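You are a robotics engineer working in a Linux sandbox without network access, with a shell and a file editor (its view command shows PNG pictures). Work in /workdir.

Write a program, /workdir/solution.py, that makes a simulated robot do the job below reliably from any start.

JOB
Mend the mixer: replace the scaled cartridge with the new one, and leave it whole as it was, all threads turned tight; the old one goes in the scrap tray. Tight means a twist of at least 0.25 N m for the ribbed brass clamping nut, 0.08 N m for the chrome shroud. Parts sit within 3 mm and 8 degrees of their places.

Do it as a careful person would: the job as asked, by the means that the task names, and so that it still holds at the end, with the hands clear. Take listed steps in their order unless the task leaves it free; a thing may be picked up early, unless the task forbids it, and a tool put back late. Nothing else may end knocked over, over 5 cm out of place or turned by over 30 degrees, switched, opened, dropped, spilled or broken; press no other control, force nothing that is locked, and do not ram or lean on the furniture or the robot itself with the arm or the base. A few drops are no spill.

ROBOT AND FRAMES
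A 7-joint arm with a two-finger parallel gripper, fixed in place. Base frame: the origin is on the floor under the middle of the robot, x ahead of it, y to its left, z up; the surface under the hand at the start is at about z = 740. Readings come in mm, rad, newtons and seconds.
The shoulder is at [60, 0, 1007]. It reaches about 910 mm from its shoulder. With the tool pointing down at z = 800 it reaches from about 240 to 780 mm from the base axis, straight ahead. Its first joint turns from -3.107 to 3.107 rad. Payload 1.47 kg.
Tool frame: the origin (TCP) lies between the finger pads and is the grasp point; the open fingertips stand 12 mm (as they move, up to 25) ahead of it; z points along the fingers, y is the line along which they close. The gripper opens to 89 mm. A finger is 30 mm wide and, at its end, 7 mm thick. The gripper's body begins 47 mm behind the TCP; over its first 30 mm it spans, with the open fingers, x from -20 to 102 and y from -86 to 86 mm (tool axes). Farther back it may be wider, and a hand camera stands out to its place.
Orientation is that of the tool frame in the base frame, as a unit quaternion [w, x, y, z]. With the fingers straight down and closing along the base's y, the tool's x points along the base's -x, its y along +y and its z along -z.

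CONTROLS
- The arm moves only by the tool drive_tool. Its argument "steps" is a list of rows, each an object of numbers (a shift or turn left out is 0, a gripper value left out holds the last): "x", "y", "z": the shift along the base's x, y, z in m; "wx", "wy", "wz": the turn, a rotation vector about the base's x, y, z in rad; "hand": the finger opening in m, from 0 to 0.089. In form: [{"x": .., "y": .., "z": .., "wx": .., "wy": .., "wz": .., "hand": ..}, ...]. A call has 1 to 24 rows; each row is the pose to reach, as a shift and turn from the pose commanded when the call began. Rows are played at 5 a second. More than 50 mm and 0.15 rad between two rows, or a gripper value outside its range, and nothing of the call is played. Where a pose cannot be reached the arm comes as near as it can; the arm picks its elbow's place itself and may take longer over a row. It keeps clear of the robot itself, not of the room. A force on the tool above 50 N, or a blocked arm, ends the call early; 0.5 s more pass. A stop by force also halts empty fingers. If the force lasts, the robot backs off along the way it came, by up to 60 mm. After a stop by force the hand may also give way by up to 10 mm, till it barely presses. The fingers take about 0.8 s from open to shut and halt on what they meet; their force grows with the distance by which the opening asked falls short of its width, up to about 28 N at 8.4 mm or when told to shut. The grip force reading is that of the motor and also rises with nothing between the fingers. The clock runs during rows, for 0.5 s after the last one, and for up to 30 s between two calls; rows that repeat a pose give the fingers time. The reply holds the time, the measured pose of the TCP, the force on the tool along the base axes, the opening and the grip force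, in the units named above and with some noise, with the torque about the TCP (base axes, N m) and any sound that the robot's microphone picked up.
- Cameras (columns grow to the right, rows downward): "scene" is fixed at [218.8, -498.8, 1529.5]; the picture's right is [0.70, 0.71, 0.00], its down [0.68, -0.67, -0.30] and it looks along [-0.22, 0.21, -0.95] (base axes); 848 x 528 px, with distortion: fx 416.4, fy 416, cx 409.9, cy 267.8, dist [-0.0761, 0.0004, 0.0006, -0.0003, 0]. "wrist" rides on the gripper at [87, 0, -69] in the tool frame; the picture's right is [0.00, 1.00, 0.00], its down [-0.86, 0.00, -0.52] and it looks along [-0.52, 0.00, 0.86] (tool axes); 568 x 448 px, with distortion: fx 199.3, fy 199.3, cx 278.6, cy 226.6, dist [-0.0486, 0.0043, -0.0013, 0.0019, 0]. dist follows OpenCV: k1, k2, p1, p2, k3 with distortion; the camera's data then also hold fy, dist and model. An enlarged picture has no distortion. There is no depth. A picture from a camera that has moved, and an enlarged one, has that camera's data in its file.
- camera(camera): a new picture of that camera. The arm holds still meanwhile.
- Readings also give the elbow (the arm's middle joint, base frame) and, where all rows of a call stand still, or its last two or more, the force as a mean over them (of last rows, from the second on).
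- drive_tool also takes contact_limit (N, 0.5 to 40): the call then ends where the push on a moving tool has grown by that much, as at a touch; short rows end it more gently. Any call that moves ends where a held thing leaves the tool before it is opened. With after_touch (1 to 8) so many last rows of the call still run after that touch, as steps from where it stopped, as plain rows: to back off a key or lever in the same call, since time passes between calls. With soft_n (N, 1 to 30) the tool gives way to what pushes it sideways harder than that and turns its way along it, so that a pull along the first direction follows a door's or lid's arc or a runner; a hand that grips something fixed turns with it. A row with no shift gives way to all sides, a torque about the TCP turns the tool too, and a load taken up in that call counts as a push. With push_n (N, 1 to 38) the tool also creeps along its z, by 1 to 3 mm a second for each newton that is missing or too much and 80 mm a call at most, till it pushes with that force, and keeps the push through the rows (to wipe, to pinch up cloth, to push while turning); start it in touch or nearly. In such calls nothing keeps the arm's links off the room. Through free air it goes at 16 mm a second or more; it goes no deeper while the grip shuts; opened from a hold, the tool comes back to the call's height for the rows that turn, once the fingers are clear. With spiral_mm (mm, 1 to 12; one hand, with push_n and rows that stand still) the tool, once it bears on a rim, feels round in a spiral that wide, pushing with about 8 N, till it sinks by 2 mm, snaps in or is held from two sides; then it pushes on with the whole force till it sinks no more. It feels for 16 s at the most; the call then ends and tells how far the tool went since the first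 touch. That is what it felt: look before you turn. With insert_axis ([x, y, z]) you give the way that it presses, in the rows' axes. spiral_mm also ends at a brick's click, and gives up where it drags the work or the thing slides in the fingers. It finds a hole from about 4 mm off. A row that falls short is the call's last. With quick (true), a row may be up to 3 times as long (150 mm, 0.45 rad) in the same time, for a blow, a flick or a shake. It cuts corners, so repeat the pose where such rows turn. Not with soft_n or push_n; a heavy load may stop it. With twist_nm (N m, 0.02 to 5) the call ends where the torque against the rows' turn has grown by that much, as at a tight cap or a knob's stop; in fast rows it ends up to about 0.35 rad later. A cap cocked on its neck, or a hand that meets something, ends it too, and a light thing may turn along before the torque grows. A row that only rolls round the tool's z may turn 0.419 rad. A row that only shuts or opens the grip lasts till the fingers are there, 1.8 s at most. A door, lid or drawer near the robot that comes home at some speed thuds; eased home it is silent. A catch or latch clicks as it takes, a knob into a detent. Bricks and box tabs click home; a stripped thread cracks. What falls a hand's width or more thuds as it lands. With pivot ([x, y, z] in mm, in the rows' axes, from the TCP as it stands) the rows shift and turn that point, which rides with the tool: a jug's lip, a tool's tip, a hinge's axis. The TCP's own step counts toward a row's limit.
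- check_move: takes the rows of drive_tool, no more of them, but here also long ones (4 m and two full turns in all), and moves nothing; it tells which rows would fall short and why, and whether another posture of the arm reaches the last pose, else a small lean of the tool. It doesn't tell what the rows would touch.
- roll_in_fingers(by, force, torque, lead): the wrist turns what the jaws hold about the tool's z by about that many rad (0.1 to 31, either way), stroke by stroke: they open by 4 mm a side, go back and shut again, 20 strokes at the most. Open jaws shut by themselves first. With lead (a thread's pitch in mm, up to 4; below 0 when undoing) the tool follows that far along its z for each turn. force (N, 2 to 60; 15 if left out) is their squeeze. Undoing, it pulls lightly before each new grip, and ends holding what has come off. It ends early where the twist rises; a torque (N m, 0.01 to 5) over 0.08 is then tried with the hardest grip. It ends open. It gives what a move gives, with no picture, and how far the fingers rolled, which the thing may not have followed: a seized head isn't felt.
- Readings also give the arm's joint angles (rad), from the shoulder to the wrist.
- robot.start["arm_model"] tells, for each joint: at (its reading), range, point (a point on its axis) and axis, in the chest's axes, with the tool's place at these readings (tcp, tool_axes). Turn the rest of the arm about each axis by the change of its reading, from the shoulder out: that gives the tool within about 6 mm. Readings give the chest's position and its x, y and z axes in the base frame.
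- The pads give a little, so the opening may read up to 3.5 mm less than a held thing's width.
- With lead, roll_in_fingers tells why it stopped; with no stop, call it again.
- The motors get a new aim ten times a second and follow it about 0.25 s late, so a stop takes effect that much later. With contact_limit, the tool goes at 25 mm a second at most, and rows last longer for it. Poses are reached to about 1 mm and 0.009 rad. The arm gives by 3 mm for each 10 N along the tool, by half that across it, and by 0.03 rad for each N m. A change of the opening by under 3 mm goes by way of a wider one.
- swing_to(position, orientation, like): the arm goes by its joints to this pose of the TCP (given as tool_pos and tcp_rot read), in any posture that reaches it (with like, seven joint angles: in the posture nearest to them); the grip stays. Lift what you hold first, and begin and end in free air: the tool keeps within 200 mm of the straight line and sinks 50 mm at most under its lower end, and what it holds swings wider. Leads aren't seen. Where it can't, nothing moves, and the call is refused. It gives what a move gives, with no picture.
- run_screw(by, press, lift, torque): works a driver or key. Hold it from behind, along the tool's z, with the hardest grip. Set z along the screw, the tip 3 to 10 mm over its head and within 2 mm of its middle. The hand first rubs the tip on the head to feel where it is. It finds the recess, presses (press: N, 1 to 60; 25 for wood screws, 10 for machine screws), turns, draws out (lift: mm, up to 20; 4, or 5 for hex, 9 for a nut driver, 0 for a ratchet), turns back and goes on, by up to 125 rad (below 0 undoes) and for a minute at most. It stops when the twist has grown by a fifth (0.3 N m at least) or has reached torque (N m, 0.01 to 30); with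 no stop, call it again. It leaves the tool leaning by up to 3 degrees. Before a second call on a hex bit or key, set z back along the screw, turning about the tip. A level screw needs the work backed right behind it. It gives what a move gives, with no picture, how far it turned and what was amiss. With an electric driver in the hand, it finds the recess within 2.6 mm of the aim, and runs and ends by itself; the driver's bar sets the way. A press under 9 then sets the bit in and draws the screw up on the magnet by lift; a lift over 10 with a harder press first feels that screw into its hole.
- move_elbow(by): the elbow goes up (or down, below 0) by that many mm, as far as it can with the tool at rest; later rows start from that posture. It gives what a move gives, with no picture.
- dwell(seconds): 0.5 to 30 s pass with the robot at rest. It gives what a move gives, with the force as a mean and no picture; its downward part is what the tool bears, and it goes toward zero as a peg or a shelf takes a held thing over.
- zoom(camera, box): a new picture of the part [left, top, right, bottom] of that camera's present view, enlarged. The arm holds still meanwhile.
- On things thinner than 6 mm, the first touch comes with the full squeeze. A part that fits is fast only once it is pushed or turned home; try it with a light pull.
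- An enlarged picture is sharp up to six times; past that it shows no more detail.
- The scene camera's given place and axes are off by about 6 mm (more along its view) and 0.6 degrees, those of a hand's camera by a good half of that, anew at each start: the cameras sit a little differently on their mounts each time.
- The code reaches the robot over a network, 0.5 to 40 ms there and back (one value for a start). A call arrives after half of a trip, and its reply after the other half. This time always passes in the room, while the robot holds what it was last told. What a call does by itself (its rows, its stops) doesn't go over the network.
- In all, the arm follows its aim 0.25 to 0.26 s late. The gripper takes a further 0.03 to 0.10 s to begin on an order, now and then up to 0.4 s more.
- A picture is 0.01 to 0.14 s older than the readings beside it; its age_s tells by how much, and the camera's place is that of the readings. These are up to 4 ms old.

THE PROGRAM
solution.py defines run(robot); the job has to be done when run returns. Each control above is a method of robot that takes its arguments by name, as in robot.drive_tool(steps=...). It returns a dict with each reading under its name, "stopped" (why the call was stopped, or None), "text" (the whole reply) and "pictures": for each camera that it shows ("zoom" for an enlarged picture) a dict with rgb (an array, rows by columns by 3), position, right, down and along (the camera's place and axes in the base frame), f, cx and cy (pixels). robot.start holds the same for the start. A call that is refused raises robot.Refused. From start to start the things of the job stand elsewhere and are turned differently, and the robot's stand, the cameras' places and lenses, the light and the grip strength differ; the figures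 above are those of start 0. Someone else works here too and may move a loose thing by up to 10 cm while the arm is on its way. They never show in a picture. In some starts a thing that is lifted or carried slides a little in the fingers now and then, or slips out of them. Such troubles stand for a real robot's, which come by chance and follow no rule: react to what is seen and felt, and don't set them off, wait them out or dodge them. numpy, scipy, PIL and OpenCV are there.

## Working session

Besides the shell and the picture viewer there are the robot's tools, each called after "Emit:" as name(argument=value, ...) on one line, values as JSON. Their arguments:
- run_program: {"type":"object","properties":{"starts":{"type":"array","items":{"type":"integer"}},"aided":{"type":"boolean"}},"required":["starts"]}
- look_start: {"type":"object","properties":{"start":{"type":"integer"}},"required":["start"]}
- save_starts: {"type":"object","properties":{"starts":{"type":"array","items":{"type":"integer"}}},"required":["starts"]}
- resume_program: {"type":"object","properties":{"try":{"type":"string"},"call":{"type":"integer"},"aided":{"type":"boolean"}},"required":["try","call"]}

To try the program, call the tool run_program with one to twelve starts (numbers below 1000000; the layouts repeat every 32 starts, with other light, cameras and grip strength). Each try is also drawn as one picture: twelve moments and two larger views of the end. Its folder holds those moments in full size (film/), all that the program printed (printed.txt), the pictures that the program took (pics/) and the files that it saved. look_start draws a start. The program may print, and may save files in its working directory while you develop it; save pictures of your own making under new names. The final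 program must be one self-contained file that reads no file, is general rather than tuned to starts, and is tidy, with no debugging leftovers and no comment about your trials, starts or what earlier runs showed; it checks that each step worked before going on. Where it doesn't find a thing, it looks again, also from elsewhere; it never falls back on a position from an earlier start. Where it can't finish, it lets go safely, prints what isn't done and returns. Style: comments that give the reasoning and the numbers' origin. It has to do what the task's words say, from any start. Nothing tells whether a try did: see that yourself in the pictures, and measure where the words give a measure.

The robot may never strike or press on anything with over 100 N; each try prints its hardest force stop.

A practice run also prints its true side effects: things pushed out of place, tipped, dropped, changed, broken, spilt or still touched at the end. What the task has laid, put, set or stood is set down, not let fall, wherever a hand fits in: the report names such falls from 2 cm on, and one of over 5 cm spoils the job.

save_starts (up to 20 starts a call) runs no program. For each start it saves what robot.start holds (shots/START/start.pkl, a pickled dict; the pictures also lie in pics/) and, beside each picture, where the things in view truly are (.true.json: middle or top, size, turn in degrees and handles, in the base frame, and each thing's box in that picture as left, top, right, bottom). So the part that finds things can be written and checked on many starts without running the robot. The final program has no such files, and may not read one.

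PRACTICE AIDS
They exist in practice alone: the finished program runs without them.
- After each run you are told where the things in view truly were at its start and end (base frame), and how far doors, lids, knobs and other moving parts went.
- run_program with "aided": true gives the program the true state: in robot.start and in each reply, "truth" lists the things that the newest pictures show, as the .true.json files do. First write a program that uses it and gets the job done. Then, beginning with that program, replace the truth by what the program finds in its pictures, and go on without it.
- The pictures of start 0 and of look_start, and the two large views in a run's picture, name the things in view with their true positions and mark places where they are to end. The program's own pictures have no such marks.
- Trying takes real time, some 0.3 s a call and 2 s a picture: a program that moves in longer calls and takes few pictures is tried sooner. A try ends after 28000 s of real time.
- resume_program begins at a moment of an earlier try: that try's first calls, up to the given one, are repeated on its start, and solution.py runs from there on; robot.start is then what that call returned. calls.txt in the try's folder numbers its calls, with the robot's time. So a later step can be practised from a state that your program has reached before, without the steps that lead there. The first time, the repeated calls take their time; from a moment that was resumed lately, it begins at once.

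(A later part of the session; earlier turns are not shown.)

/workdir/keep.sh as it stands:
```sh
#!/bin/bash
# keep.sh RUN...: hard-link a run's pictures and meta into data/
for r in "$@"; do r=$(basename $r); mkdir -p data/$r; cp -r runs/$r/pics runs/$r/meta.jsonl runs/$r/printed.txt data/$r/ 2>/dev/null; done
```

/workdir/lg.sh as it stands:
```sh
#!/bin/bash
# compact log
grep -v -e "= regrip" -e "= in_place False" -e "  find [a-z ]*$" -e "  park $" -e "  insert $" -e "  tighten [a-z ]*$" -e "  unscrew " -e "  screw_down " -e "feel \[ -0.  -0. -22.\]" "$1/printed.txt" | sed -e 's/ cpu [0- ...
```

```bash
cd /workdir && ./keep.sh runs/026_start1 runs/026_start5; ./lg.sh runs/026_start1 170 | head -190
```

```text
 0.0 #0 survey 
 27.1 #15 = candidates [array([561., 421.])]
 27.1 #15 = survey mixer [470.2 470.1] 135.1 mount [-3.4 -2.8 3.3] tray [668.2 314.1] new [561. 421.1] board [401.5 889.3] err [0.2 0.1] 0.1
 27.1 #15 take_off lever True
 49.7 #19 = pick op 43.6 tool [470.2 470.4 900.4] tilt 0 roll -1.47
 52.3 #21 = look_in_hand 0.59 grip [-0.2 -0.2 24.7] [471.1 471.7 913.4] yaw 135.3 tilt 0.2 | err [-0.3 -1.1 1.4] ttilt 3 dyaw 0.3
 57.2 #23 DROPPED lever [408. 407.7 937.3]
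lever: the part slipped out of the fingers (dev)
 57.2 #23 free_hand 
 60.5 #25 take_off lever False
 71.8 #31 = candidates [array([798., 42.]), array([353., 503.])]
 94.1 #35 = look_on_table lever 0.03 [808. 78.8 761.8] yaw 137.8 tilt 90.0 | err [404.3 -432. 2.2] ttilt 12 dyaw -65.2
 117.3 #43 = look_on_table lever 0.32 [357.4 526.5 761.7] yaw 18.0 tilt 90.0 | err [17.2 2. 2.1] ttilt 12 dyaw 175.0
 146.1 #49 = candidates [array([751., -62.]), array([394., 530.])]
 171.8 #53 = look_on_table lever 0.03 [752.3 -61.4 769.3] yaw 132.7 tilt 180.0 | err [360.9 -558.4 -1.7] ttilt 12 dyaw -70.3
 189.7 #57 = look_on_table lever 0.48 [388.9 525.3 767.5] yaw -44.1 tilt 91.9 | err [48.2 -0.8 7.3] ttilt 12 dyaw 112.9
 217.2 #64 = candidates [array([858., 99.]), array([404., 539.]), array([392., 528.])]
 247.3 #68 = look_on_table lever 0.02 [833. 72.6 761.7] yaw 167.4 tilt 90.0 | err [437. -423.6 2.1] ttilt 12 dyaw -35.6
 267.8 #74 = look_on_table lever 0.42 [381.1 524.5 761.8] yaw -43.3 tilt 90.0 | err [40.6 -1.3 2.2] ttilt 12 dyaw 113.7
 298.1 #80 = candidates [array([540., 697.]), array([336., 520.])]
 319.5 #84 = look_on_table lever 0.24 [570.4 694.6 761.7] yaw -144.1 tilt 90.0 | err [166.1 173. 2.1] ttilt 12 dyaw 12.9
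 341.1 #91 = look_on_table lever 0.25 [362.6 524. 769.3] yaw -42.7 tilt 180.0 | err [11.7 -13.4 -1.7] ttilt 12 dyaw 114.3
 368.0 #99 = candidates []
 381.4 #105 = candidates [array([903., 72.]), array([568., 441.]), array([442., 532.]), array([366., 531.])]
 420.2 #109 = look_on_table lever 0.03 [923.5 45.4 769.3] yaw -35.0 tilt 180.0 | err [574.9 -489.1 -1.7] ttilt 12 dyaw 122.0
 439.6 #115 = look_on_table lever 0.53 [544. 441. 761.7] yaw 150.0 tilt 90.0 | err [155.6 -49.1 2.1] ttilt 12 dyaw -53.0
 439.6 #115 take_off shroud True
 467.1 #121 = pick op 53.5 tool [470.1 470.3 861.] tilt 0 roll -1.25
 468.8 #122 turn 1.35 went 1.25 Tz 0.00 F [-0.7 2.1 0.2] 
 470.2 #123 feel [0. 0. 8.] -> True went [0. 0. 0.] F [-0.9 0.6 0.2]
 480.8 #127 turn 4.86 went 4.54 Tz 0.00 F [1.1 0.8 -2.2] 
 481.9 #128 feel [0. 0. 8.] -> True went [0. 0. 0.] F [2. 0.9 -2.2]
 492.5 #132 turn 4.86 went 4.52 Tz -0.01 F [0.2 -2.6 -0.9] 
 499.4 #135 = look_in_hand 0.66 grip [0.3 0. 39.3] [469.4 472.1 912.] yaw 53.7 tilt 0.3 | err [-0.5 0.2 0.1] ttilt 0
 504.0 #137 DROPPED shroud [424.3 427.4 950.]
shroud: the part slipped out of the fingers (dev)
 504.0 #137 free_hand 
 507.3 #139 take_off shroud False
 517.7 #145 = candidates [array([814., 42.]), array([354., 526.])]
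 532.7 #151 = look_on_table shroud 0.01 [774.4 -1.1 766.1] yaw -128.9 tilt 90.0 | err [335.4 -459.1 -113.9] ttilt 32
 552.2 #159 = look_on_table shroud 0.23 [393.8 562.3 766.1] yaw 51.0 tilt 90.0 | err [-79.3 62.2 -113.9] ttilt 32
 574.2 #167 = candidates [array([747., -78.]), array([574., 631.])]
 587.4 #171 = look_on_table shroud 0.01 [745.6 -59.6 766.1] yaw 39.7 tilt 90.0 | err [268.8 -555.9 -113.9] ttilt 32
 598.8 #175 = look_on_table shroud 0.08 [570.3 637.8 766.1] yaw -49.6 tilt 90.0 | err [96.7 179.4 -113.9] ttilt 32
 619.8 #185 = candidates [array([850., 87.]), array([348., 525.])]
 631.6 #189 = look_on_table shroud 0.01 [811.1 85.7 766.1] yaw -129.0 tilt 90.0 | err [372.2 -372.2 -113.9] ttilt 32
 651.1 #197 = look_on_table shroud 0.17 [343.9 486.1 766.1] yaw -150.6 tilt 90.0 | err [-88.5 20.4 -113.9] ttilt 32
 665.3 #203 = candidates [array([507., 691.]), array([377., 546.])]
 677.1 #207 = look_on_table shroud 0.24 [502. 708.9 766.1] yaw 43.0 tilt 90.0 | err [26.1 211.4 -113.9] ttilt 32
 685.7 #211 = look_on_table shroud 0.38 [383.1 499.4 766.1] yaw -138.1 tilt 90.0 | err [-52.7 38.5 -113.9] ttilt 32
 708.6 #219 = candidates []
 722.0 #225 = candidates [array([869., 85.]), array([336., 542.]), array([401., 521.])]
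 734.2 #229 = look_on_table shroud 0.01 [830.2 92.7 766.1] yaw 140.6 tilt 90.0 | err [395.2 -403.5 -113.9] ttilt 32
 749.4 #235 = look_on_table shroud 0.17 [353.1 522.7 768.9] yaw 118.5 tilt 91.3 | err [-114.6 68.2 -111.7] ttilt 32
shroud: the shroud was not found
 749.4 #235 free_hand 
 753.3 #236 GAVE UP shroud the shroud was not found
 753.3 #236 take_off stop ring True
 758.0 #239 feel [0.8 -1.5 -33.6] -> True went [-0.4 0.8 -9.4] F [-0.7 0.2 -0.3]
stop ring: the fingers met something on their way to the stop ring
 758.0 #239 free_hand 
 761.1 #241 take_off stop ring False
 767.3 #245 = look_on_mixer stop ring 0.28 [471.1 475.5 862.9] yaw 136.8 tilt 18.3 | err [1.2 6.6 0.2] ttilt 0 (stale)
 782.0 #251 = candidates []
 789.6 #255 = look_on_mixer stop ring 0.27 [466.2 475.4 863.8] yaw 136.4 tilt 18.1 | err [-3.9 6.5 1.2] ttilt 0 (stale)
 804.1 #261 = candidates []
 815.6 #267 = candidates []
 828.5 #273 = candidates []
 844.6 #280 = candidates []
 858.0 #286 = candidates []
stop ring: the stop ring was not found
 858.0 #286 free_hand 
 859.2 #287 GAVE UP stop ring the stop ring was not found
 859.2 #287 take_off clamping nut True
 865.7 #292 feel [-1.1 0.8 -60.2] -> True went [1.1 -1.3 0.6] F [-2. -3.2 5.2]
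clamping nut: the fingers met something on their way to the clamping nut
 865.7 #292 free_hand 
 869.0 #294 feel SHORT [0. 0. 6.] went [1. 2.5 3.1] | clock: 869.0 / tool_pos: [472.6, 470.0, 925.7] / tcp_rot: [0.004, -0.033, 0.999, -0.009] / ft_force: [-0.5, -0.2, -0
 869.0 #294 take_off clamping nut False
 877.3 #298 = look_on_mixer clamping nut 0.38 [469.8 470.7 828.7] yaw 135.1 tilt 0.0 | err [-0.2 0.7 -0.8] ttilt 0
 890.7 #304 = candidates []
 898.3 #308 = look_on_mixer clamping nut 0.38 [469.9 470.7 829.1] yaw 135.1 tilt 0.0 | err [-0.1 0.7 -0.4] ttilt 0
 911.9 #314 = candidates []
 923.4 #320 = candidates []
 936.3 #326 = candidates []
 952.3 #333 = candidates []
 965.6 #339 = candidates []
 971.5 #342 feel [-1.3 0.8 -60.] -> True went [0.9 -0.5 -4.7] F [-0.2 0.4 1.1]
clamping nut: the fingers met something on their way to the clamping nut
 971.5 #342 free_hand 
 974.2 #344 take_off clamping nut False
 980.1 #348 = look_on_mixer clamping nut 0.38 [470.2 470.7 829.2] yaw 135.1 tilt 0.0 | err [0.2 0.7 -0.3] ttilt 0
 993.4 #354 = candidates []
1001.1 #358 = look_on_mixer clamping nut 0.38 [470.1 470.7 829.4] yaw 135.1 tilt 0.0 | err [0.1 0.7 -0.] ttilt 0
1014.5 #364 = candidates []
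1026.0 #370 = candidates []
1038.9 #376 = candidates []
1055.3 #383 = candidates []
1068.6 #389 = candidates []
1074.9 #393 feel [-0.7 1.1 -60.2] -> True went [-1.4 -1.6 0.4] F [-0.4 -2.2 2.8]
clamping nut: the fingers met something on their way to the clamping nut
1074.9 #393 free_hand 
1077.4 #395 take_off clamping nut False
1085.8 #399 = look_on_mixer clamping nut 0.35 [469.8 470.7 830.5] yaw 135.1 tilt 0.0 | err [-0.2 0.7 1.] ttilt 0
1099.0 #405 = candidates []
1106.6 #409 = look_on_mixer clamping nut 0.37 [470.1 470.5 829.7] yaw 135.1 tilt 0.0 | err [0.1 0.5 0.3] ttilt 0
1120.1 #415 = candidates []
1131.6 #421 = candidates []
1144.5 #427 = candidates []
1160.5 #434 = candidates []
1173.9 #440 = candidates []
1180.1 #442 feel [-0.6 1.3 -58.2] -> True went [0.2 -0.8 -3.7] F [0.7 -0.3 -1.4]
clamping nut: the fingers met something on their way to the clamping nut
1180.1 #442 free_hand 
1182.8 #444 take_off clamping nut False
1189.9 #448 = look_on_mixer clamping nut 0.38 [470.4 470.7 828.4] yaw 135.1 tilt 0.0 | err [0.4 0.7 -1.] ttilt 0
1203.9 #454 = candidates []
1211.6 #458 = look_on_mixer clamping nut 0.38 [471. 470. 827.5] yaw 135.1 tilt 0.0 | err [1. 0. -1.9] ttilt 0
1225.2 #464 = candidates []
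1236.7 #470 = candidates []
1249.6 #476 = candidates []
1265.6 #483 = candidates []
1278.9 #489 = candidates []
1285.6 #494 feel [-0.7 1.1 -62.7] -> True went [0.8 -0.5 0.9] F [0. -1.7 3.4]
clamping nut: the fingers met something on their way to the clamping nut
1285.6 #494 free_hand 
1288.5 #496 take_off clamping nut False
1296.7 #500 = look_on_mixer clamping nut 0.38 [469.7 470.9 827.9] yaw 135.1 tilt 0.0 | err [-0.3 0.9 -1.6] ttilt 0
1310.0 #506 = candidates []
1317.7 #510 = look_on_mixer clamping nut 0.39 [470.1 470.7 828.7] yaw 135.1 tilt 0.0 | err [0.1 0.7 -0.7] ttilt 0
1331.2 #516 = candidates []
1342.8 #522 = candidates []
1356.6 #528 = candidates []
1372.7 #535 = candidates []
1386.1 #541 = candidates []
1395.6 #544 feel [-0.7 -0.7 -59.7] -> True went [-0.1 0.8 -8.] F [-0.1 0.8 1.3]
clamping nut: the fingers met something on their way to the clamping nut
1395.6 #544 free_hand 
1398.5 #546 take_off clamping nut False
1406.0 #550 = look_on_mixer clamping nut 0.39 [470.6 470.6 827.9] yaw 135.1 tilt 0.0 | err [0.6 0.6 -1.6] ttilt 0
1419.5 #556 = candidates []
1427.3 #560 = look_on_mixer clamping nut 0.40 [470.3 470.7 828.5] yaw 135.1 tilt 0.0 | err [0.3 0.7 -1.] ttilt 0
1441.3 #566 = candidates []
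1452.9 #572 = candidates []
1465.6 #578 = candidates []
1481.7 #585 = candidates []
1495.2 #591 = candidates []
1500.0 #593 feel [0.4 -0.6 -60.3] -> True went [-0.5 0.9 -10.3] F [0.7 -0.2 -0.2]
clamping nut: the fingers met something on their way to the clamping nut
1500.0 #593 free_hand 
1503.1 #595 take_off clamping nut False
1511.6 #599 = look_on_mixer clamping nut 0.39 [470.6 470.7 829.3] yaw 135.1 tilt 0.0 | err [0.6 0.7 -0.2] ttilt 0
1525.3 #605 = candidates []
1533.0 #609 = look_on_mixer clamping nut 0.41 [470.5 470.5 828.7] yaw 135.1 tilt 0.0 | err [0.5 0.5 -0.7] ttilt 0
1546.7 #615 = candidates []
1558.3 #621 = candidates []
1571.3 #627 = candidates []
1587.4 #634 = candidates []
1600.8 #640 = candidates []
1607.2 #643 feel [0.9 -0.1 -59.9] -> True went [1.7 0.4 -52.6] F [1. 0.2 -0.3]
clamping nut: the fingers met something on their way to the clamping nut
1607.2 #643 free_hand 
1611.9 #645 take_off clamping nut False
1620.2 #649 = look_on_mixer clamping nut 0.40 [470.7 470.4 828.8] yaw 135.1 tilt 0.0 | err [0.7 0.4 -0.6] ttilt 0
1634.0 #655 = candidates []
1641.9 #659 = look_on_mixer clamping nut 0.39 [470.6 470.5 828.] yaw 135.1 tilt 0.0 | err [0.6 0.5 -1.5] ttilt 0
1655.7 #665 = candidates []
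1667.3 #671 = candidates []
1680.3 #677 = candidates []
1696.7 #684 = candidates []
1710.1 #690 = candidates []
clamping nut: the fingers do not hold the clamping nut
1724.8 #695 free_hand 
1729.8 #697 take_off clamping nut False
1737.4 #701 = look_on_mixer clamping nut 0.38 [470.4 470.1 830.2] yaw 135.1 tilt 0.0 | err [0.4 0.1 0.8] ttilt 0
1751.5 #707 = candidates []
1759.4 #711 = look_on_mixer clamping nut 0.43 [470.3 470.7 828.5] yaw 135.1 tilt 0.0 | err [0.3 0.7 -0.9] ttilt 0
1773.9 #717 = candidates []
1785.6 #723 = candidates []
1798.7 #729 = candidates []
1815.0 #736 = candidates []
1828.6 #742 = candidates []
1840.9 #746 feel [-0.3 -0. -62.] -> True went [-2. 0.4 -7.7] F [0. -1. -0.1]
clamping nut: the fingers met something on their way to the clamping nut
1840.9 #746 free_hand 
1843.7 #748 take_off clamping nut False
1851.8 #752 = look_on_mixer clamping nut 0.43 [470.5 470.5 829.] yaw 135.1 tilt 0.0 | err [0.5 0.5 -0.4] ttilt 0
1866.1 #758 = candidates []
1874.0 #762 = look_on_mixer clamping nut 0.44 [470.5 470.5 828.2] yaw 135.1 tilt 0.0 | err [0.5 0.5 -1.2] ttilt 0
1888.5 #768 = candidates []
```

View /workdir/runs/026_start1/film.png

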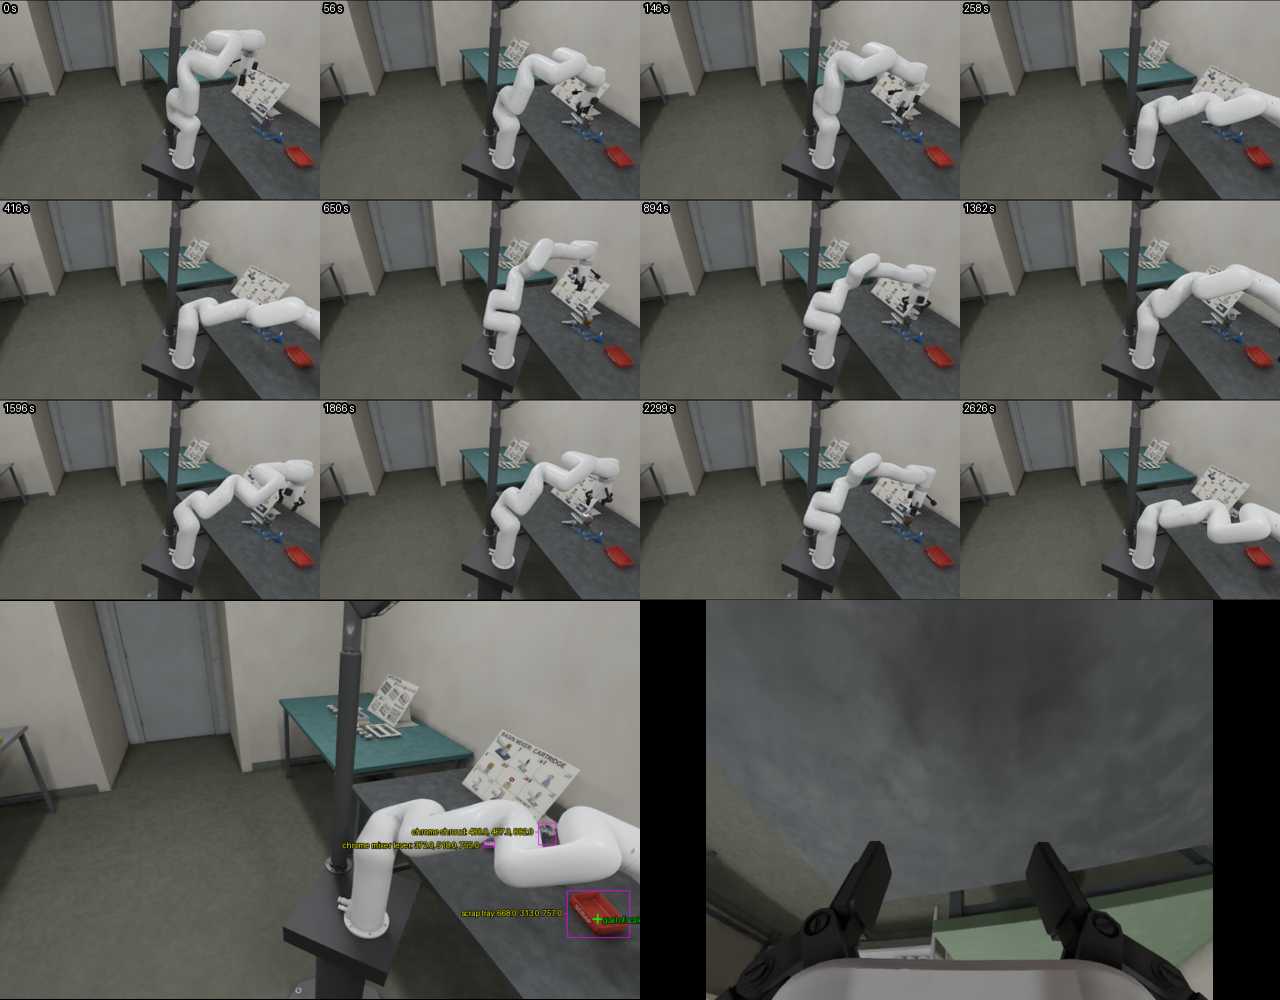

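```bash
cd /workdir && ./lg.sh runs/026_start5 170 | head -230
```

```text
 0.0 #0 survey 
 27.0 #15 = candidates [array([451., 412.])]
 27.0 #15 = survey mixer [564.7 450.4] 90.3 mount [-2.4 3.1 -2.2] tray [603.7 207.4] new [450.8 411.5] board [843.3 681.1] err [-0.3 0.4] 0.3
 27.0 #15 take_off lever True
 49.4 #18 = pick op 43.5 tool [564.6 450.7 901.5] tilt 0 roll -0.90
 51.9 #20 = look_in_hand 0.63 grip [-0.3 0.2 25.8] [564.7 450. 911.3] yaw 90.7 tilt 0.0 | err [-0.6 -0.4 1.3] ttilt 3 dyaw 0.7
 57.4 #22 DROPPED lever [373.1 470. 937.8]
lever: the part slipped out of the fingers (dev)
 57.4 #22 free_hand 
 60.7 #24 take_off lever False
 71.7 #30 = candidates [array([784., 158.]), array([659., 235.]), array([452., 447.]), array([458., 396.])]
 107.3 #34 = look_on_table lever 0.03 [757.4 163.3 740.] yaw 135.4 tilt 0.0 | err [270. -243.6 -16.] ttilt 90 dyaw -177.6
 122.3 #38 = look_on_table lever 0.38 [648.7 230.5 761.8] yaw -129.5 tilt 90.0 | err [176.1 -228.5 -14.8] ttilt 90 dyaw -82.5
 143.9 #44 = candidates [array([819., 317.]), array([521., 461.])]
 165.9 #48 = look_on_table lever 0.03 [820.2 341.4 740.] yaw 98.6 tilt 0.0 | err [349. -57.3 -16.] ttilt 90 dyaw 145.6
 183.0 #54 = look_on_table lever 0.38 [519.8 475. 766.5] yaw -87.3 tilt 87.5 | err [70.1 20.5 -9.1] ttilt 90 dyaw -40.3
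 210.4 #60 = candidates [array([885., 42.]), array([448., 446.])]
 236.5 #64 = look_on_table lever 0.01 [911.6 44.2 769.3] yaw -9.4 tilt 180.0 | err [472.8 -387.5 -18.7] ttilt 90 dyaw 37.6
 257.2 #70 = look_on_table lever 0.45 [461. 455.5 761.7] yaw -50.8 tilt 90.0 | err [-0.6 -3.5 -14.9] ttilt 90 dyaw -3.8
 288.0 #76 = candidates [array([793., 24.]), array([454., 443.]), array([471., 394.])]
 324.7 #80 = look_on_table lever 0.02 [769.5 20.4 769.3] yaw 166.0 tilt 180.0 | err [274.8 -399.7 -18.7] ttilt 90 dyaw -147.0
 347.1 #88 = look_on_table lever 0.43 [460.2 457.9 761.7] yaw -51.8 tilt 90.0 | err [-1.9 -1.2 -14.9] ttilt 90 dyaw -4.8
 377.4 #94 = candidates [array([859., 70.])]
 388.9 #98 = look_on_table lever 0.01 [850.2 81.1 761.8] yaw 104.4 tilt 90.0 | err [360.7 -322.5 -14.8] ttilt 90 dyaw 151.4
 408.9 #104 = candidates [array([462., 430.])]
 428.6 #109 = look_on_table lever 0.48 [464.1 452.7 761.7] yaw -50.4 tilt 90.0 | err [2.7 -6.3 -14.9] ttilt 90 dyaw -3.4
 428.6 #109 take_off shroud True
 454.0 #114 = pick op 53.2 tool [565. 450.8 861.1] tilt 0 roll -0.61
 456.0 #115 turn 1.99 went 1.89 Tz 0.02 F [-2.1 -1.9 -2.5] 
 457.4 #116 feel [0. 0. 8.] -> True went [0. 0. 0.] F [-4.1 -5.4 0.2]
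 468.4 #120 turn 4.89 went 4.61 Tz 0.01 F [-0.7 -0.6 -2.7] 
 469.6 #121 feel [0. 0. 8.] -> True went [0. 0. 0.] F [-1.5 -0.2 -2.4]
 478.6 #124 turn 4.88 went 4.56 Tz 0.00 F [0.3 -0.1 -0.6] 
 485.3 #127 = look_in_hand 0.60 grip [-0.4 0.1 38.] [565.1 451.2 912.6] yaw 9.4 tilt 0.3 | err [0.2 0.1 0.7] ttilt 1
 490.0 #129 DROPPED shroud [516.3 329.5 949.3]
shroud: the part slipped out of the fingers (dev)
 490.0 #129 free_hand 
 493.3 #131 take_off shroud False
 503.9 #137 = candidates [array([781., -114.]), array([398., 92.])]
 518.0 #143 = look_on_table shroud 0.01 [788.6 -98.8 766.1] yaw 23.3 tilt 90.0 | err [368.7 -199.5 -0.9] ttilt 180
 527.9 #147 = look_on_table shroud 0.42 [394. 89.5 794.2] yaw -37.0 tilt 180.0 | err [-1. -0.5 0.1] ttilt 180
 543.3 #153 = candidates [array([832., 303.]), array([394., 91.]), array([803., 459.])]
 553.5 #157 = look_on_table shroud 0.00 [807.3 319.4 766.1] yaw 143.8 tilt 90.0 | err [434.2 213.4 -0.9] ttilt 180
 563.2 #161 = look_on_table shroud 0.43 [395.6 89. 794.2] yaw -37.0 tilt 180.0 | err [0.6 -1. 0.1] ttilt 180
 582.9 #169 = candidates [array([393., 83.]), array([879., 29.])]
 594.9 #174 = look_on_table shroud 0.00 [897.5 6.5 740.] yaw -37.0 tilt 0.0 | err [502.5 -83.5 0.1] ttilt 180
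 614.6 #182 = candidates [array([398., 80.]), array([785., 12.])]
 628.3 #188 = look_on_table shroud 0.01 [796.2 21.9 766.1] yaw 13.6 tilt 90.0 | err [374.8 -74.5 -0.9] ttilt 180
 643.2 #194 = candidates [array([863., 60.]), array([394., 88.])]
 652.9 #198 = look_on_table shroud 0.00 [855.1 86.3 766.1] yaw 133.5 tilt 90.0 | err [478.7 -23.4 -0.9] ttilt 180
 667.7 #204 = candidates [array([398., 89.])]
shroud: the shroud was not found
 667.7 #204 free_hand 
 669.8 #205 GAVE UP shroud the shroud was not found
 669.8 #205 take_off stop ring True
 679.7 #210 = pick op 33.9 tool [564.7 450.5 888.] tilt 0 roll 2.27
 682.7 #212 = look_in_hand 0.82 grip [-0.1 0.1 24.6] [563.8 450.4 910.4] yaw 90.3 tilt 0.0 | err [-0.2 0.4 0.9] ttilt 0
 697.8 #218 = set_down [495.4 290.2 764.9] tilt 0
 697.8 #218 take_off clamping nut True
 709.0 #224 = pick op 46.8 tool [564.5 450.8 861.2] tilt 0 roll 2.02
 712.3 #225 turn 4.62 went 4.43 Tz 0.04 F [0.4 -0.4 0.] 
 713.5 #226 feel [0. 0. 8.] -> True went [0. 0. 0.] F [-0.2 -1. 0.4]
 724.2 #230 turn 4.98 went 4.77 Tz -0.04 F [1.1 -2.2 -3.5] 
 725.4 #231 feel [0. 0. 8.] -> True went [0.1 0.1 0.] F [2.5 -0.6 -1.7]
 735.6 #235 turn 4.99 went 4.78 Tz 0.04 F [-0.7 -0.3 -2.1] 
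 737.0 #236 feel [0. 0. 8.] -> True went [0. 0.1 0.] F [-1. -0.8 -1.8]
 746.0 #239 turn 4.98 went 4.77 Tz -0.01 F [0.1 0. -1.1] 
 752.5 #242 = look_in_hand 0.80 grip [0.5 -0. 28.] [564.7 450.3 915.9] yaw 15.5 tilt 0.2 | err [0.7 0.3 0.4] ttilt 0
 757.8 #244 DROPPED clamping nut [369.1 432.5 937.7]
clamping nut: the part slipped out of the fingers (dev)
 757.8 #244 free_hand 
 761.1 #246 take_off clamping nut False
 772.1 #252 = candidates [array([385., 444.])]
 781.0 #256 = look_on_table clamping nut 0.85 [385.5 444. 740.] yaw -35.6 tilt 0.0 | err [0.5 0. 0.5] ttilt 0
 781.0 #256 take_off slip washer True
 791.1 #259 = pick op 34.3 tool [564.7 450.7 879.7] tilt 0 roll -0.23
 794.5 #261 = look_in_hand 0.78 grip [-0.2 -0. 25.3] [564.4 449.9 911.5] yaw 90.3 tilt 0.0 | err [0.4 -0.1 0.2] ttilt 0
 811.1 #267 = set_down [395.4 309.5 765.4] tilt 0
 811.1 #267 scrap scaled cartridge True
 821.7 #273 = pick op 23.6 tool [565.1 450.7 880.9] tilt 0 roll 2.05
 830.2 #276 = find_tray [601.7 208.4] true [603.0, 209.0, 744.0]
 830.2 #277 = look_in_hand 0.65 grip [-0.1 0.2 60.1] [536.9 183.5 899.3] yaw -95.4 tilt 0.5 | err [-0.2 -0.7 -0.2] ttilt 1 dyaw 0.6
 842.4 #282 = set_down [601.6 208.4 804.2] tilt 0
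 842.4 #282 scrap scaled cartridge False
 856.3 #288 = look_on_table scaled cartridge 0.73 [601.8 209. 744.5] yaw -94.8 tilt 0.3 | err [-0.3 -0.7 -0.] ttilt 0 dyaw 1.2
 866.5 #290 = find_tray [602.7 209.4] true [603.0, 209.0, 744.0]
 866.5 #290 put_on new cartridge True
 880.6 #296 = look_on_table new cartridge 0.75 [451.3 399.7 740.] yaw 22.2 tilt 0.0 | err [0.7 0.3 -0.5] ttilt 0 dyaw 0.2
 900.3 #299 = pick op 23.8 tool [450.7 397.7 801.7] tilt 5 roll -0.24
 910.9 #302 DROPPED new cartridge [546.9 443.6 959.4]
new cartridge: the part slipped out of the fingers (dev)
 910.9 #302 free_hand 
 915.3 #305 put_on new cartridge False
 928.0 #311 = candidates [array([521., 323.])]
 943.9 #318 = look_on_table new cartridge 0.75 [496.9 348. 758.2] yaw -137.4 tilt 90.0 | err [0.3 0.3 1.] ttilt 90 dyaw -90.4
 964.8 #322 = pick op 34.2 tool [523.5 318.3 775.8] tilt 0 roll 1.89
 969.3 #324 = look_in_hand 0.59 grip [-39.9 0. 19.] [495.4 348.1 846.3] yaw -137.4 tilt 90.0 | err [-0.2 0.4 -1.] ttilt 90 dyaw -90.4
 979.3 #327 feel [-1.3 0.4 -74.5] -> True went [-0.5 -0.1 -38.8] F [-0.3 0.3 0.7]
new cartridge: something is in the way on the table
 979.3 #327 free_hand 
 995.7 #334 = set_down [456. 34.6 777.5] tilt 0
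 996.9 #335 put_on new cartridge False
1007.9 #341 = look_on_table new cartridge 0.75 [458. -5.9 757.7] yaw 4.6 tilt 90.0 | err [0.1 -0.4 0.6] ttilt 90 dyaw -89.4
1030.4 #347 = pick op 34.3 tool [453.5 41.6 774.2] tilt 25 roll -0.43
1034.9 #349 = look_in_hand 0.79 grip [-36.3 0.1 35.2] [457.5 -6.2 845.9] yaw 4.6 tilt 90.0 | err [-0.4 0.3 -0.2] ttilt 90 dyaw -89.4
1053.7 #356 = set_down [540.3 68.1 788.9] tilt 63
1053.7 #356 put_on new cartridge False
1073.3 #365 = look_on_table new cartridge 0.69 [556.8 69.5 740.] yaw -34.6 tilt 0.0 | err [-0. -0.3 -0.5] ttilt 0 dyaw 2.4
1092.2 #369 = pick op 23.9 tool [557. 69.7 800.5] tilt 0 roll -2.58
1100.0 #373 = look_in_hand 0.60 grip [-0.1 -0. 59.7] [586.7 179.1 853.8] yaw -80.7 tilt 0.4 | err [-0.3 -0.4 0.3] ttilt 0 dyaw 1.3
new cartridge: the arm does not reach the place
1105.0 #378 free_hand 
1123.2 #383 feel [-219.5 208.9 -99.5] -> True went [-174.8 166.3 -77.4] F [0. -0.3 2.1]
1124.1 #384 feel [-0. -0. -38.7] -> True went [-0.2 -0.3 -0.1] F [0.6 -0.3 1.3]
1127.2 #386 put_on new cartridge False
1144.6 #393 = look_on_table new cartridge 0.42 [303.8 488.5 757.8] yaw 55.3 tilt 90.0 | err [31. -20.7 -0.7] ttilt 90 dyaw -89.7
1162.4 #400 = candidates [array([302., 487.])]
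1185.1 #407 = look_on_table new cartridge 0.69 [331.5 469.7 758.2] yaw 55.5 tilt 90.0 | err [0.7 1.4 -0.] ttilt 90 dyaw -89.5
1201.1 #410 = pick op 35.0 tool [291.9 496.3 774.1] tilt 25 roll 1.66
1205.8 #412 = look_in_hand 0.78 grip [-36.7 0.2 35.] [330.8 468.9 847.8] yaw 55.9 tilt 89.8 | err [1. 1.6 -0.4] ttilt 90 dyaw -89.1
1226.0 #419 = set_down [540.6 68.2 789.2] tilt 63
1226.0 #419 put_on new cartridge False
1242.3 #426 = look_on_table new cartridge 0.74 [556.8 69.8 740.] yaw 61.2 tilt 0.0 | err [0.5 0.2 -0.5] ttilt 0 dyaw 0.2
1255.3 #430 = pick op 23.6 tool [557.2 69.6 800.7] tilt 0 roll -2.41
1269.1 #434 = look_in_hand 0.61 grip [0.2 -0. 58.6] [564.9 450.5 913.1] yaw -179.7 tilt 0.2 | err [-0.4 0.5 1.6] ttilt 0 dyaw 0.3
1282.6 #441 feel [-0. -0. -19.5] -> True went [0.1 -0.1 -13.4] F [-0.1 0.5 0.]
1283.7 #442 rest {'push_n': 15} went [0.2 0.1 -0.1] F [-2.5 -1.6 9.7] | clock: 1283.7
1283.7 #442 = insert [564.8 450.9 822.] yaw -179.6 tilt 0.2 | err [0.3 -0.2 1.5] ttilt 0 dyaw 0.4
1286.8 #444 put_on new cartridge False
1298.5 #450 = look_on_mixer new cartridge 0.74 [564.8 450.7 820.8] yaw -178.8 tilt 0.0 | err [0.3 -0.4 0.3] ttilt 0 dyaw 1.2
1298.5 #450 = in_place True
1298.5 #450 put_on slip washer True
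1311.2 #455 = look_on_table slip washer 0.97 [396.3 309.6 740.] yaw -29.1 tilt 0.0 | err [0.3 -0.4 0.7] ttilt 0
1320.8 #459 = pick op 33.9 tool [396.4 310.1 765.8] tilt 0 roll 0.07
slip washer: the part slipped out of the fingers
1323.5 #460 free_hand 
1329.5 #463 put_on slip washer False
1335.7 #467 = look_on_table slip washer 0.98 [396.5 310.2 740.] yaw -29.1 tilt 0.0 | err [-0.5 0.2 0.7] ttilt 0
1346.3 #472 = pick op 33.2 tool [397. 310.3 765.7] tilt 0 roll -0.90
1357.4 #476 = look_in_hand 0.64 grip [-0.2 -0. 25.6] [564.7 450.4 911.4] yaw 90.6 tilt 0.1 | err [-0.3 -0.6 0.1] ttilt 0
1368.2 #482 feel [-0. -0. -19.] -> True went [-0.6 0.4 -14.9] F [-0.2 -0.9 1.1]
1368.2 #482 = insert [563.9 449.9 854.1] yaw 90.2 tilt 0.1 | err [-0.1 -0.1 0.8] ttilt 0
1370.9 #484 put_on slip washer False
1379.6 #488 = look_on_mixer slip washer 0.83 [563.8 449.9 854.] yaw 90.3 tilt 0.0 | err [-0.2 -0.1 0.7] ttilt 0
1379.6 #488 = in_place True
1379.6 #488 put_on clamping nut True
1387.9 #492 = look_on_table clamping nut 0.82 [384.1 444.9 740.] yaw -35.6 tilt 0.0 | err [0.1 -0.1 0.5] ttilt 0
1403.0 #498 = pick op 46.9 tool [383.9 444.8 771.] tilt 0 roll -1.87
1418.4 #503 = look_in_hand 0.77 grip [0. -0. 30.7] [565.3 451.2 911.1] yaw 90.6 tilt 0.2 | err [0.3 0.2 0.6] ttilt 0
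1433.1 #512 feel [-0. -0. -13.9] -> True went [0.9 -0.3 -5.] F [0.5 -0.5 0.]
1433.1 #512 = insert [564.8 450.2 834.9] yaw 90.1 tilt 0.1 | err [-0.2 0.2 0.4] ttilt 0
1444.1 #516 turn -2.50 went -2.38 Tz 0.02 F [4.3 1.2 2.5] 
1448.4 #517 turn -2.50 went -2.41 Tz 0.04 F [3. -0.2 1.9] 
1459.4 #521 turn -2.50 went -2.39 Tz 0.02 F [0.9 -0.1 3.5] 
1463.7 #522 turn -2.50 went -2.42 Tz -0.06 F [2.8 -0.2 2.7] 
1474.4 #525 turn -2.50 went -2.39 Tz 0.02 F [-1.2 -2.5 4.3] 
1478.7 #526 turn -2.50 went -2.41 Tz -0.03 F [-2.5 -2.6 4.7] 
1490.1 #530 turn -2.50 went -2.38 Tz -0.03 F [2.3 -0.5 1.9] 
1492.9 #531 turn -2.50 went -1.41 Tz -0.07 F [0.9 0.3 1.7] stopped in row 12: the torque grew by th
    Tz: -0.01 0.28 0.09 0.17 0.43 0.46
1499.9 #537 = tighten True
1502.8 #539 put_on clamping nut False
1510.2 #543 = look_on_mixer clamping nut 0.73 [564.9 450.2 830.3] yaw 90.3 tilt 0.0 | err [-0.1 0.2 0.9] ttilt 0
1510.2 #543 = in_place True
1510.2 #543 put_on stop ring True
1518.6 #547 = look_on_table stop ring 0.88 [496.3 291.7 740.] yaw 112.5 tilt 0.0 | err [-0.7 -0.3 0.5] ttilt 0
1529.2 #551 = pick op 33.1 tool [496.6 292. 765.2] tilt 0 roll -0.25
1538.3 #555 = look_in_hand 0.76 grip [-0.3 -0. 24.5] [564.6 451.2 909.9] yaw 90.5 tilt 0.3 | err [-0.4 0.2 0.4] ttilt 0
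1549.6 #562 feel [-0. -0. -10.7] -> True went [0. -0.1 -4.6] F [-0.4 -0.2 -0.9]
1549.6 #562 = insert [564.9 449.8 865.1] yaw 90.5 tilt 0.3 | err [-0.1 -0.2 0.6] ttilt 0
1552.5 #564 put_on stop ring False
1558.3 #568 = look_on_mixer stop ring 0.76 [564.8 450.1 863.3] yaw 90.3 tilt 0.0 | err [-0.2 0.1 0.8] ttilt 0
1558.3 #568 = in_place True
1558.3 #568 put_on shroud True
1573.1 #574 = candidates [array([392., 73.]), array([880., 25.]), array([454., 385.])]
1589.2 #578 = look_on_table shroud 0.42 [394.5 89.2 794.2] yaw 0.0 tilt 180.0 | err [-1.5 -0.8 0.1] ttilt 180
1601.3 #582 = look_on_table shroud 0.00 [892.3 6.5 794.2] yaw 0.0 tilt 180.0 | err [496.3 -83.5 0.1] ttilt 180
1617.1 #588 = candidates [array([812., 289.]), array([396., 91.]), array([501., 376.]), array([681., 186.])]
1632.6 #592 = look_on_table shroud 0.01 [829.3 300.8 766.1] yaw 110.2 tilt 90.0 | err [442.6 185.4 -0.9] ttilt 180
1644.1 #596 = look_on_table shroud 0.41 [394.5 89.1 794.2] yaw 0.0 tilt 180.0 | err [-1.5 -0.9 0.1] ttilt 180
1663.1 #602 = candidates [array([395., 82.]), array([881., 26.]), array([455., 383.])]
1680.8 #606 = look_on_table shroud 0.00 [899.6 6.4 740.] yaw 0.0 tilt 0.0 | err [503.6 -83.6 0.1] ttilt 180
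1698.4 #612 = candidates [array([789., 15.]), array([397., 81.]), array([504., 385.])]
1715.0 #616 = look_on_table shroud 0.01 [795.4 27.7 766.1] yaw 20.1 tilt 90.0 | err [374. -71.6 -0.9] ttilt 180
1731.4 #622 = candidates [array([854., 54.]), array([395., 88.]), array([507., 372.])]
1743.5 #626 = look_on_table shroud 0.00 [845.5 80.6 766.1] yaw 170.5 tilt 90.0 | err [476.2 -13.9 -0.9] ttilt 180
1758.5 #632 = candidates [array([398., 85.]), array([475., 375.])]
1771.9 #636 = look_on_table shroud 0.31 [431.3 370.2 766.1] yaw -150.7 tilt 90.0 | err [58.9 293.4 -0.9] ttilt 180
shroud: the shroud was not found
1771.9 #636 free_hand 
1782.4 #637 GAVE UP shroud the shroud was not found
1782.4 #637 put_on lever True
1788.4 #641 = look_on_table lever 0.56 [479.4 441.2 761.7] yaw -62.0 tilt 90.0 | err [1.6 0.8 0.1] ttilt 90 dyaw 4.0
1824.5 #648 = pick op 45.5 tool [471.8 436.3 777.1] tilt 25 roll -1.89
1829.1 #650 = look_in_hand 0.37 grip [-1.7 0.7 15.8] [478. 440.6 851.6] yaw -62.0 tilt 90.0 | err [3.1 2.1 1.] ttilt 97 dyaw 4.0
1850.5 #657 = set_down [425.3 439.7 764.] tilt 63
1850.5 #657 put_on lever False
1862.3 #663 = look_on_table lever 0.68 [434.3 452.8 740.] yaw 131.6 tilt 0.0 | err [0.4 0.2 0.] ttilt 0 dyaw 0.6
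1894.6 #670 = pick op 43.7 tool [434.6 452.9 766.3] tilt 0 roll -1.30
1903.2 #674 = look_in_hand 0.60 grip [0. 0. 27.8] [564.6 451.1 908.9] yaw 90.4 tilt 0.2 | err [0.3 -0.2 -1.1] ttilt 0 dyaw 0.4
1913.3 #680 feel [-0. -0. -16.] -> True went [0.3 0.2 -12.1] F [-0.7 0.2 -0.2]
1914.4 #681 rest {'push_n': 15} went [0.1 0. -0.1] F [-5.7 -5.8 9.2] | clock: 1914.4
1914.4 #681 = insert [564.8 450.4 874.8] yaw 90.3 tilt 0.3 | err [-0.4 -0. -1.2] ttilt 0 dyaw 0.3
1917.3 #683 put_on lever False
1923.0 #687 = look_on_mixer lever 0.72 [564.8 449.8 874.9] yaw 89.0 tilt 0.2 | err [0.3 -0.6 -0.2] ttilt 3 dyaw -1.0
1923.0 #687 = in_place True
1923.0 #687 scrap scaled cartridge True
1939.5 #693 = look_on_table scaled cartridge 0.72 [601.9 208.7 744.5] yaw -94.5 tilt 0.1 | err [-0.2 -0.7 0.1] ttilt 0 dyaw 1.5
1950.9 #695 = find_tray [603.7 207.4] true [603.0, 209.0, 744.0]
The mixer is mended.
1954.6 #696 end
```

View /workdir/runs/026_start5/film.png

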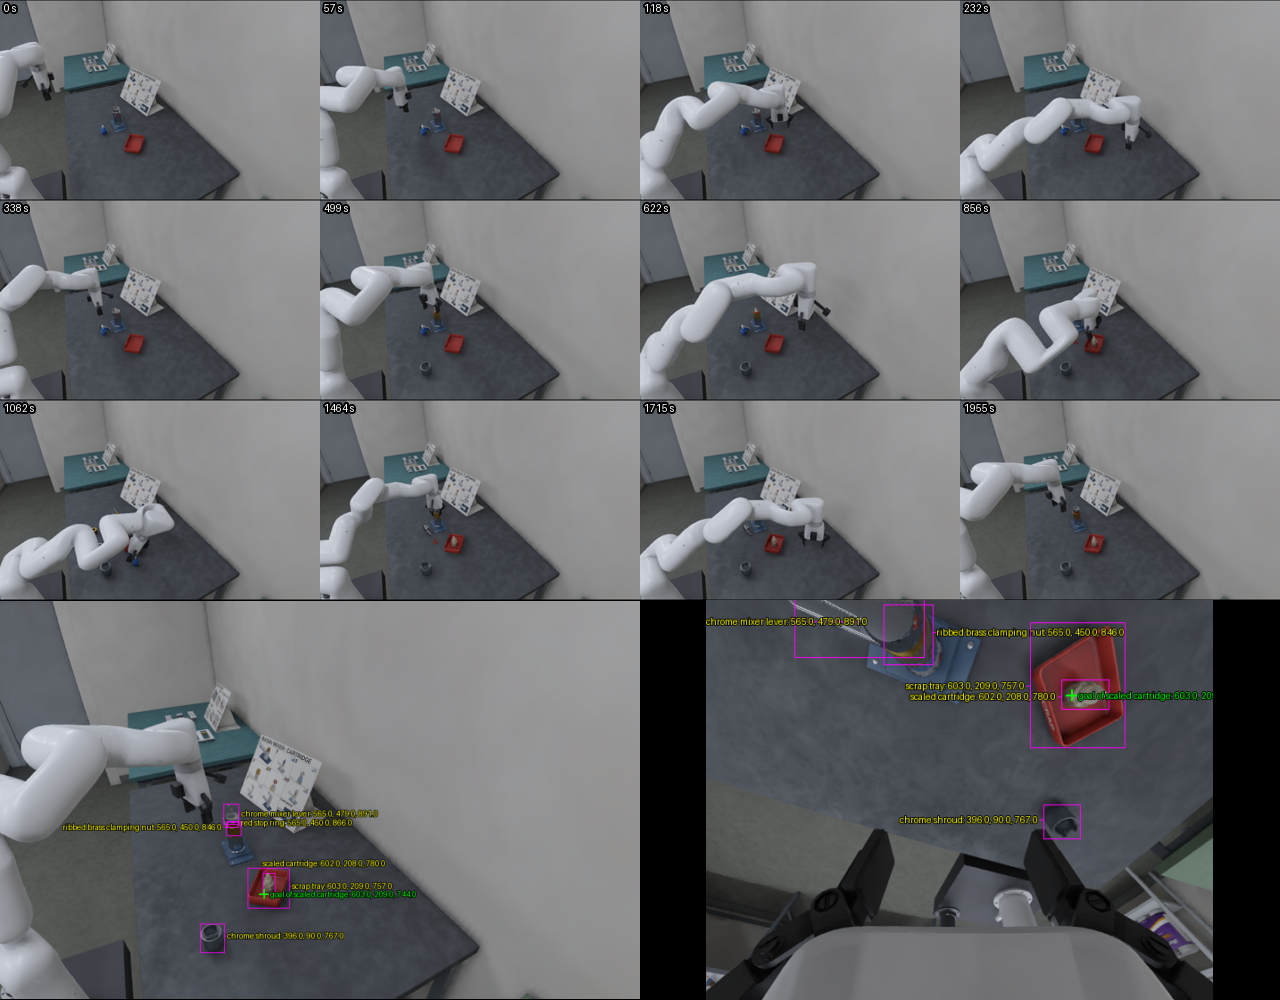

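```bash
cd /workdir && ls runs/026_start5 && sed -n 365,386p runs/026_start5/calls.txt | cut -c1-400; cat dv.py; cat t19.py | head -40; cat mont.py
```

```text
calls.txt
film
film.png
meta.jsonl
pics
printed.txt
solution.py
365 1073.3 s zoom
366 1085.2 s drive_tool
367 1087.7 s drive_tool
368 1090.9 s drive_tool
369 1092.2 s drive_tool
370 1096.8 s drive_tool
371 1099.2 s drive_tool
372 1100.0 s drive_tool
373 1100.0 s zoom
374 1101.5 s drive_tool
375 1102.3 s drive_tool
376 1103.2 s drive_tool
377 1104.0 s drive_tool
378 1105.0 s drive_tool
379 1107.2 s drive_tool
380 1109.8 s drive_tool
381 1115.2 s drive_tool
382 1120.5 s drive_tool
383 1123.2 s drive_tool
384 1124.1 s drive_tool
385 1125.4 s drive_tool
386 1127.2 s drive_tool
import json, glob, cv2, numpy as np, math, os, sys
np.set_printoptions(precision=2,suppress=True,linewidth=170)
for _f in sorted(glob.glob('/workdir/src/*.py')): exec(compile(open(_f).read(),_f,'exec'))
from mont import mont
def load(f):
    p=json.load(open(f[:-4]+'.json')); p={k:(np.array(v,float) if isinstance(v,list) else v) for k,v in p.items()}
    p['rgb']=cv2.imread(f)[...,::-1].copy(); p['file']=f; return p
def pics(run,kind='*'): return [load(f) for f in sorted(glob.glob(f'runs/{run}/pics/*_{kind}.png'))]
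def views(run,mount=np.zeros(6),sel=None):
    """wrist/zoom views of a run made with Spy; .meta has truth"""
    root='data' if os.path.exists(f'data/{run}') else 'runs'
    meta=[json.loads(l) for l in open(f'{root}/{run}/meta.jsonl')]
    fs=[f for f in sorted(glob.glob(f'{root}/{run}/pics/*.png')) if not f.endswith('000_scene.png')]
    assert len(fs)==len(meta),(len(fs),len(meta))
    out=[];truth={}
    for i,(f,m) in enumerate(zip(fs,meta)):
        truth={**truth,**{t['name']:t for t in m['truth'] or []}}
        if i==0: w,x,y,z=m['rot']; eye=Pose(m['pos'],Rotation.from_quat([x,y,z,w]).as_matrix()).inverse()@camera_frame(load(f))
        if sel and not sel(i,f,m): continue
        w,x,y,z=m['rot']; tool=Pose(m['pos'],Rotation.from_quat([x,y,z,w]).as_matrix())
        p=load(f); c=camera_frame(p); v=View(p,c,mount) if 'scene' in f else View(p,tool@eye,mount,tool,m['op']); v.meta=m; v.file=f; v.truth=truth; v.zoomed='zoom' in f; out.append(v)
    return out
def bgr(v): return cv2.imread(v.file)
SURVEYS=sorted(os.path.basename(d) for d in glob.glob('data/016_*'))
def true_mixer(v):
    t=v.truth['chrome shroud']; return np.array([*t['centre'][:2],math.radians(t['yaw']+180)])

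def draw(im,v,shape,pose,col=(0,255,0),others=(),k=1):
    p,_=shape.edges(v,pose,others)
    for u in v.project(pose.place(p)): cv2.circle(im,(int((u[0]+.5)*k*16-8),int((u[1]+.5)*k*16-8)),10,col,-1,cv2.LINE_AA,4)
    return im
def calib(V,P,W=()):
    mount=np.zeros(6)
    for within,reach in ((12,0),(3,3),(2,1.2)):
        S=[(v,k,px) for v in V for k,r in enumerate(rivet_places(P)) if (px:=find_rivet(v,r,within)) is not None]
        T=[sight_fingertips(v,reach) for v in W if reach]
        P,mount,off=fit_plate(S,T,P)
        for v in (*V,*W): v.remount(mount)
    calib.T=T
    return P,mount,off
from dv import *
import time
NAMES={'lever':'chrome mixer lever','shroud':'chrome shroud','clamping nut':'ribbed brass clamping nut','stop ring':'red stop ring','slip washer':'white slip washer','scaled cartridge':'scaled cartridge','new cartridge':'new cartridge'}
class A: pass
def setup(run):
    V0=views(run,sel=lambda i,f,m:0<i<11); P=true_mixer(V0[0]); p,mount,off=calib([v for v in V0 if v.zoomed],P,[v for v in V0 if not v.zoomed])
    W=[v for v in V0 if not v.zoomed]
    for v in W: v.remount(mount)
    b=Bench(); b.mixer=Pose.upright(p[:2],740,p[2]); f=Finder(Pilot(A(),b)); f.grey=Map(W[0],p[:2],200,6,740).grey
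    f.note_board(W); f.note_tray(W,p[:2],450)
    return b,f,mount
def from_truth(b,T):
    for q in b.parts:
        t=T.get(NAMES[q.name])
        if not t: q.pose=b.seat(q); continue
        c=np.array(t['centre'],float); yaw=math.radians(t['yaw'])
        if q is b.lever: q.pose=Pose.upright(c[:2]+28.6*unit(yaw),c[2]-16,yaw+math.pi)
        else: q.pose=Pose.upright(c[:2],c[2]-q.shape.middle[2],yaw)
if __name__=='__main__':
  run=sys.argv[1]; b,f,mount=setup(run)
  V=views(run,mount,sel=lambda i,fn,m:m['tag'].startswith('find ') and 'wrist' in fn)
  print(len(V))
  for k in range(0,len(V),3):
    W=V[k:k+3]; T=W[-1].truth; mid=np.mean([v.tool.xy for v in W],0); from_truth(b,T)
    print('station',mid,W[0].meta['n'])
    for q in b.parts:
        if q.pose.z>790 or (len(sys.argv)>2 and q.name not in sys.argv[2:]): continue
        true=q.middle[:2] if q is not b.lever else np.array(T[NAMES[q.name]]['centre'][:2]); t0=time.time()
        f.candidates(q,W,mid); fits=sorted(f.dbg,key=lambda x:-x[0])
        print(f'  {q.name:17s} d={length(true-mid):4.0f}',' '.join(f"{s:.2f}{'*' if p is not None and length(p.place(q.shape.middle)[:2]-q.middle[:2])<20 else ''}" for s,p in fits),f'{time.time()-t0:.0f}s')
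import sys, cv2, numpy as np
def mont(files,out,cols=2,w=None,label=True):
    ims=[cv2.imread(f) if isinstance(f,str) else f for f in files]
    H,W=ims[0].shape[:2]
    if w: H=int(H*w/W); W=w
    o=[]
    for f,i in zip(files,ims):
        s=min(W/i.shape[1],H/i.shape[0]); j=cv2.resize(i,(int(i.shape[1]*s),int(i.shape[0]*s)),interpolation=cv2.INTER_AREA if s<1 else cv2.INTER_CUBIC)
        c=np.zeros((H,W,3),np.uint8); c[:j.shape[0],:j.shape[1]]=j
        if label and isinstance(f,str): cv2.putText(c,f.split('/')[-1][:-4] if label is True else f,(4,16),0,0.5,(0,255,255),1)
        o.append(c)
    while len(o)%cols: o.append(np.zeros((H,W,3),np.uint8))
    cv2.imwrite(out,np.vstack([np.hstack(o[i:i+cols]) for i in range(0,len(o),cols)]))
if __name__=='__main__':
    mont(sys.argv[4:],sys.argv[1],int(sys.argv[2]),int(sys.argv[3]) or None)
```

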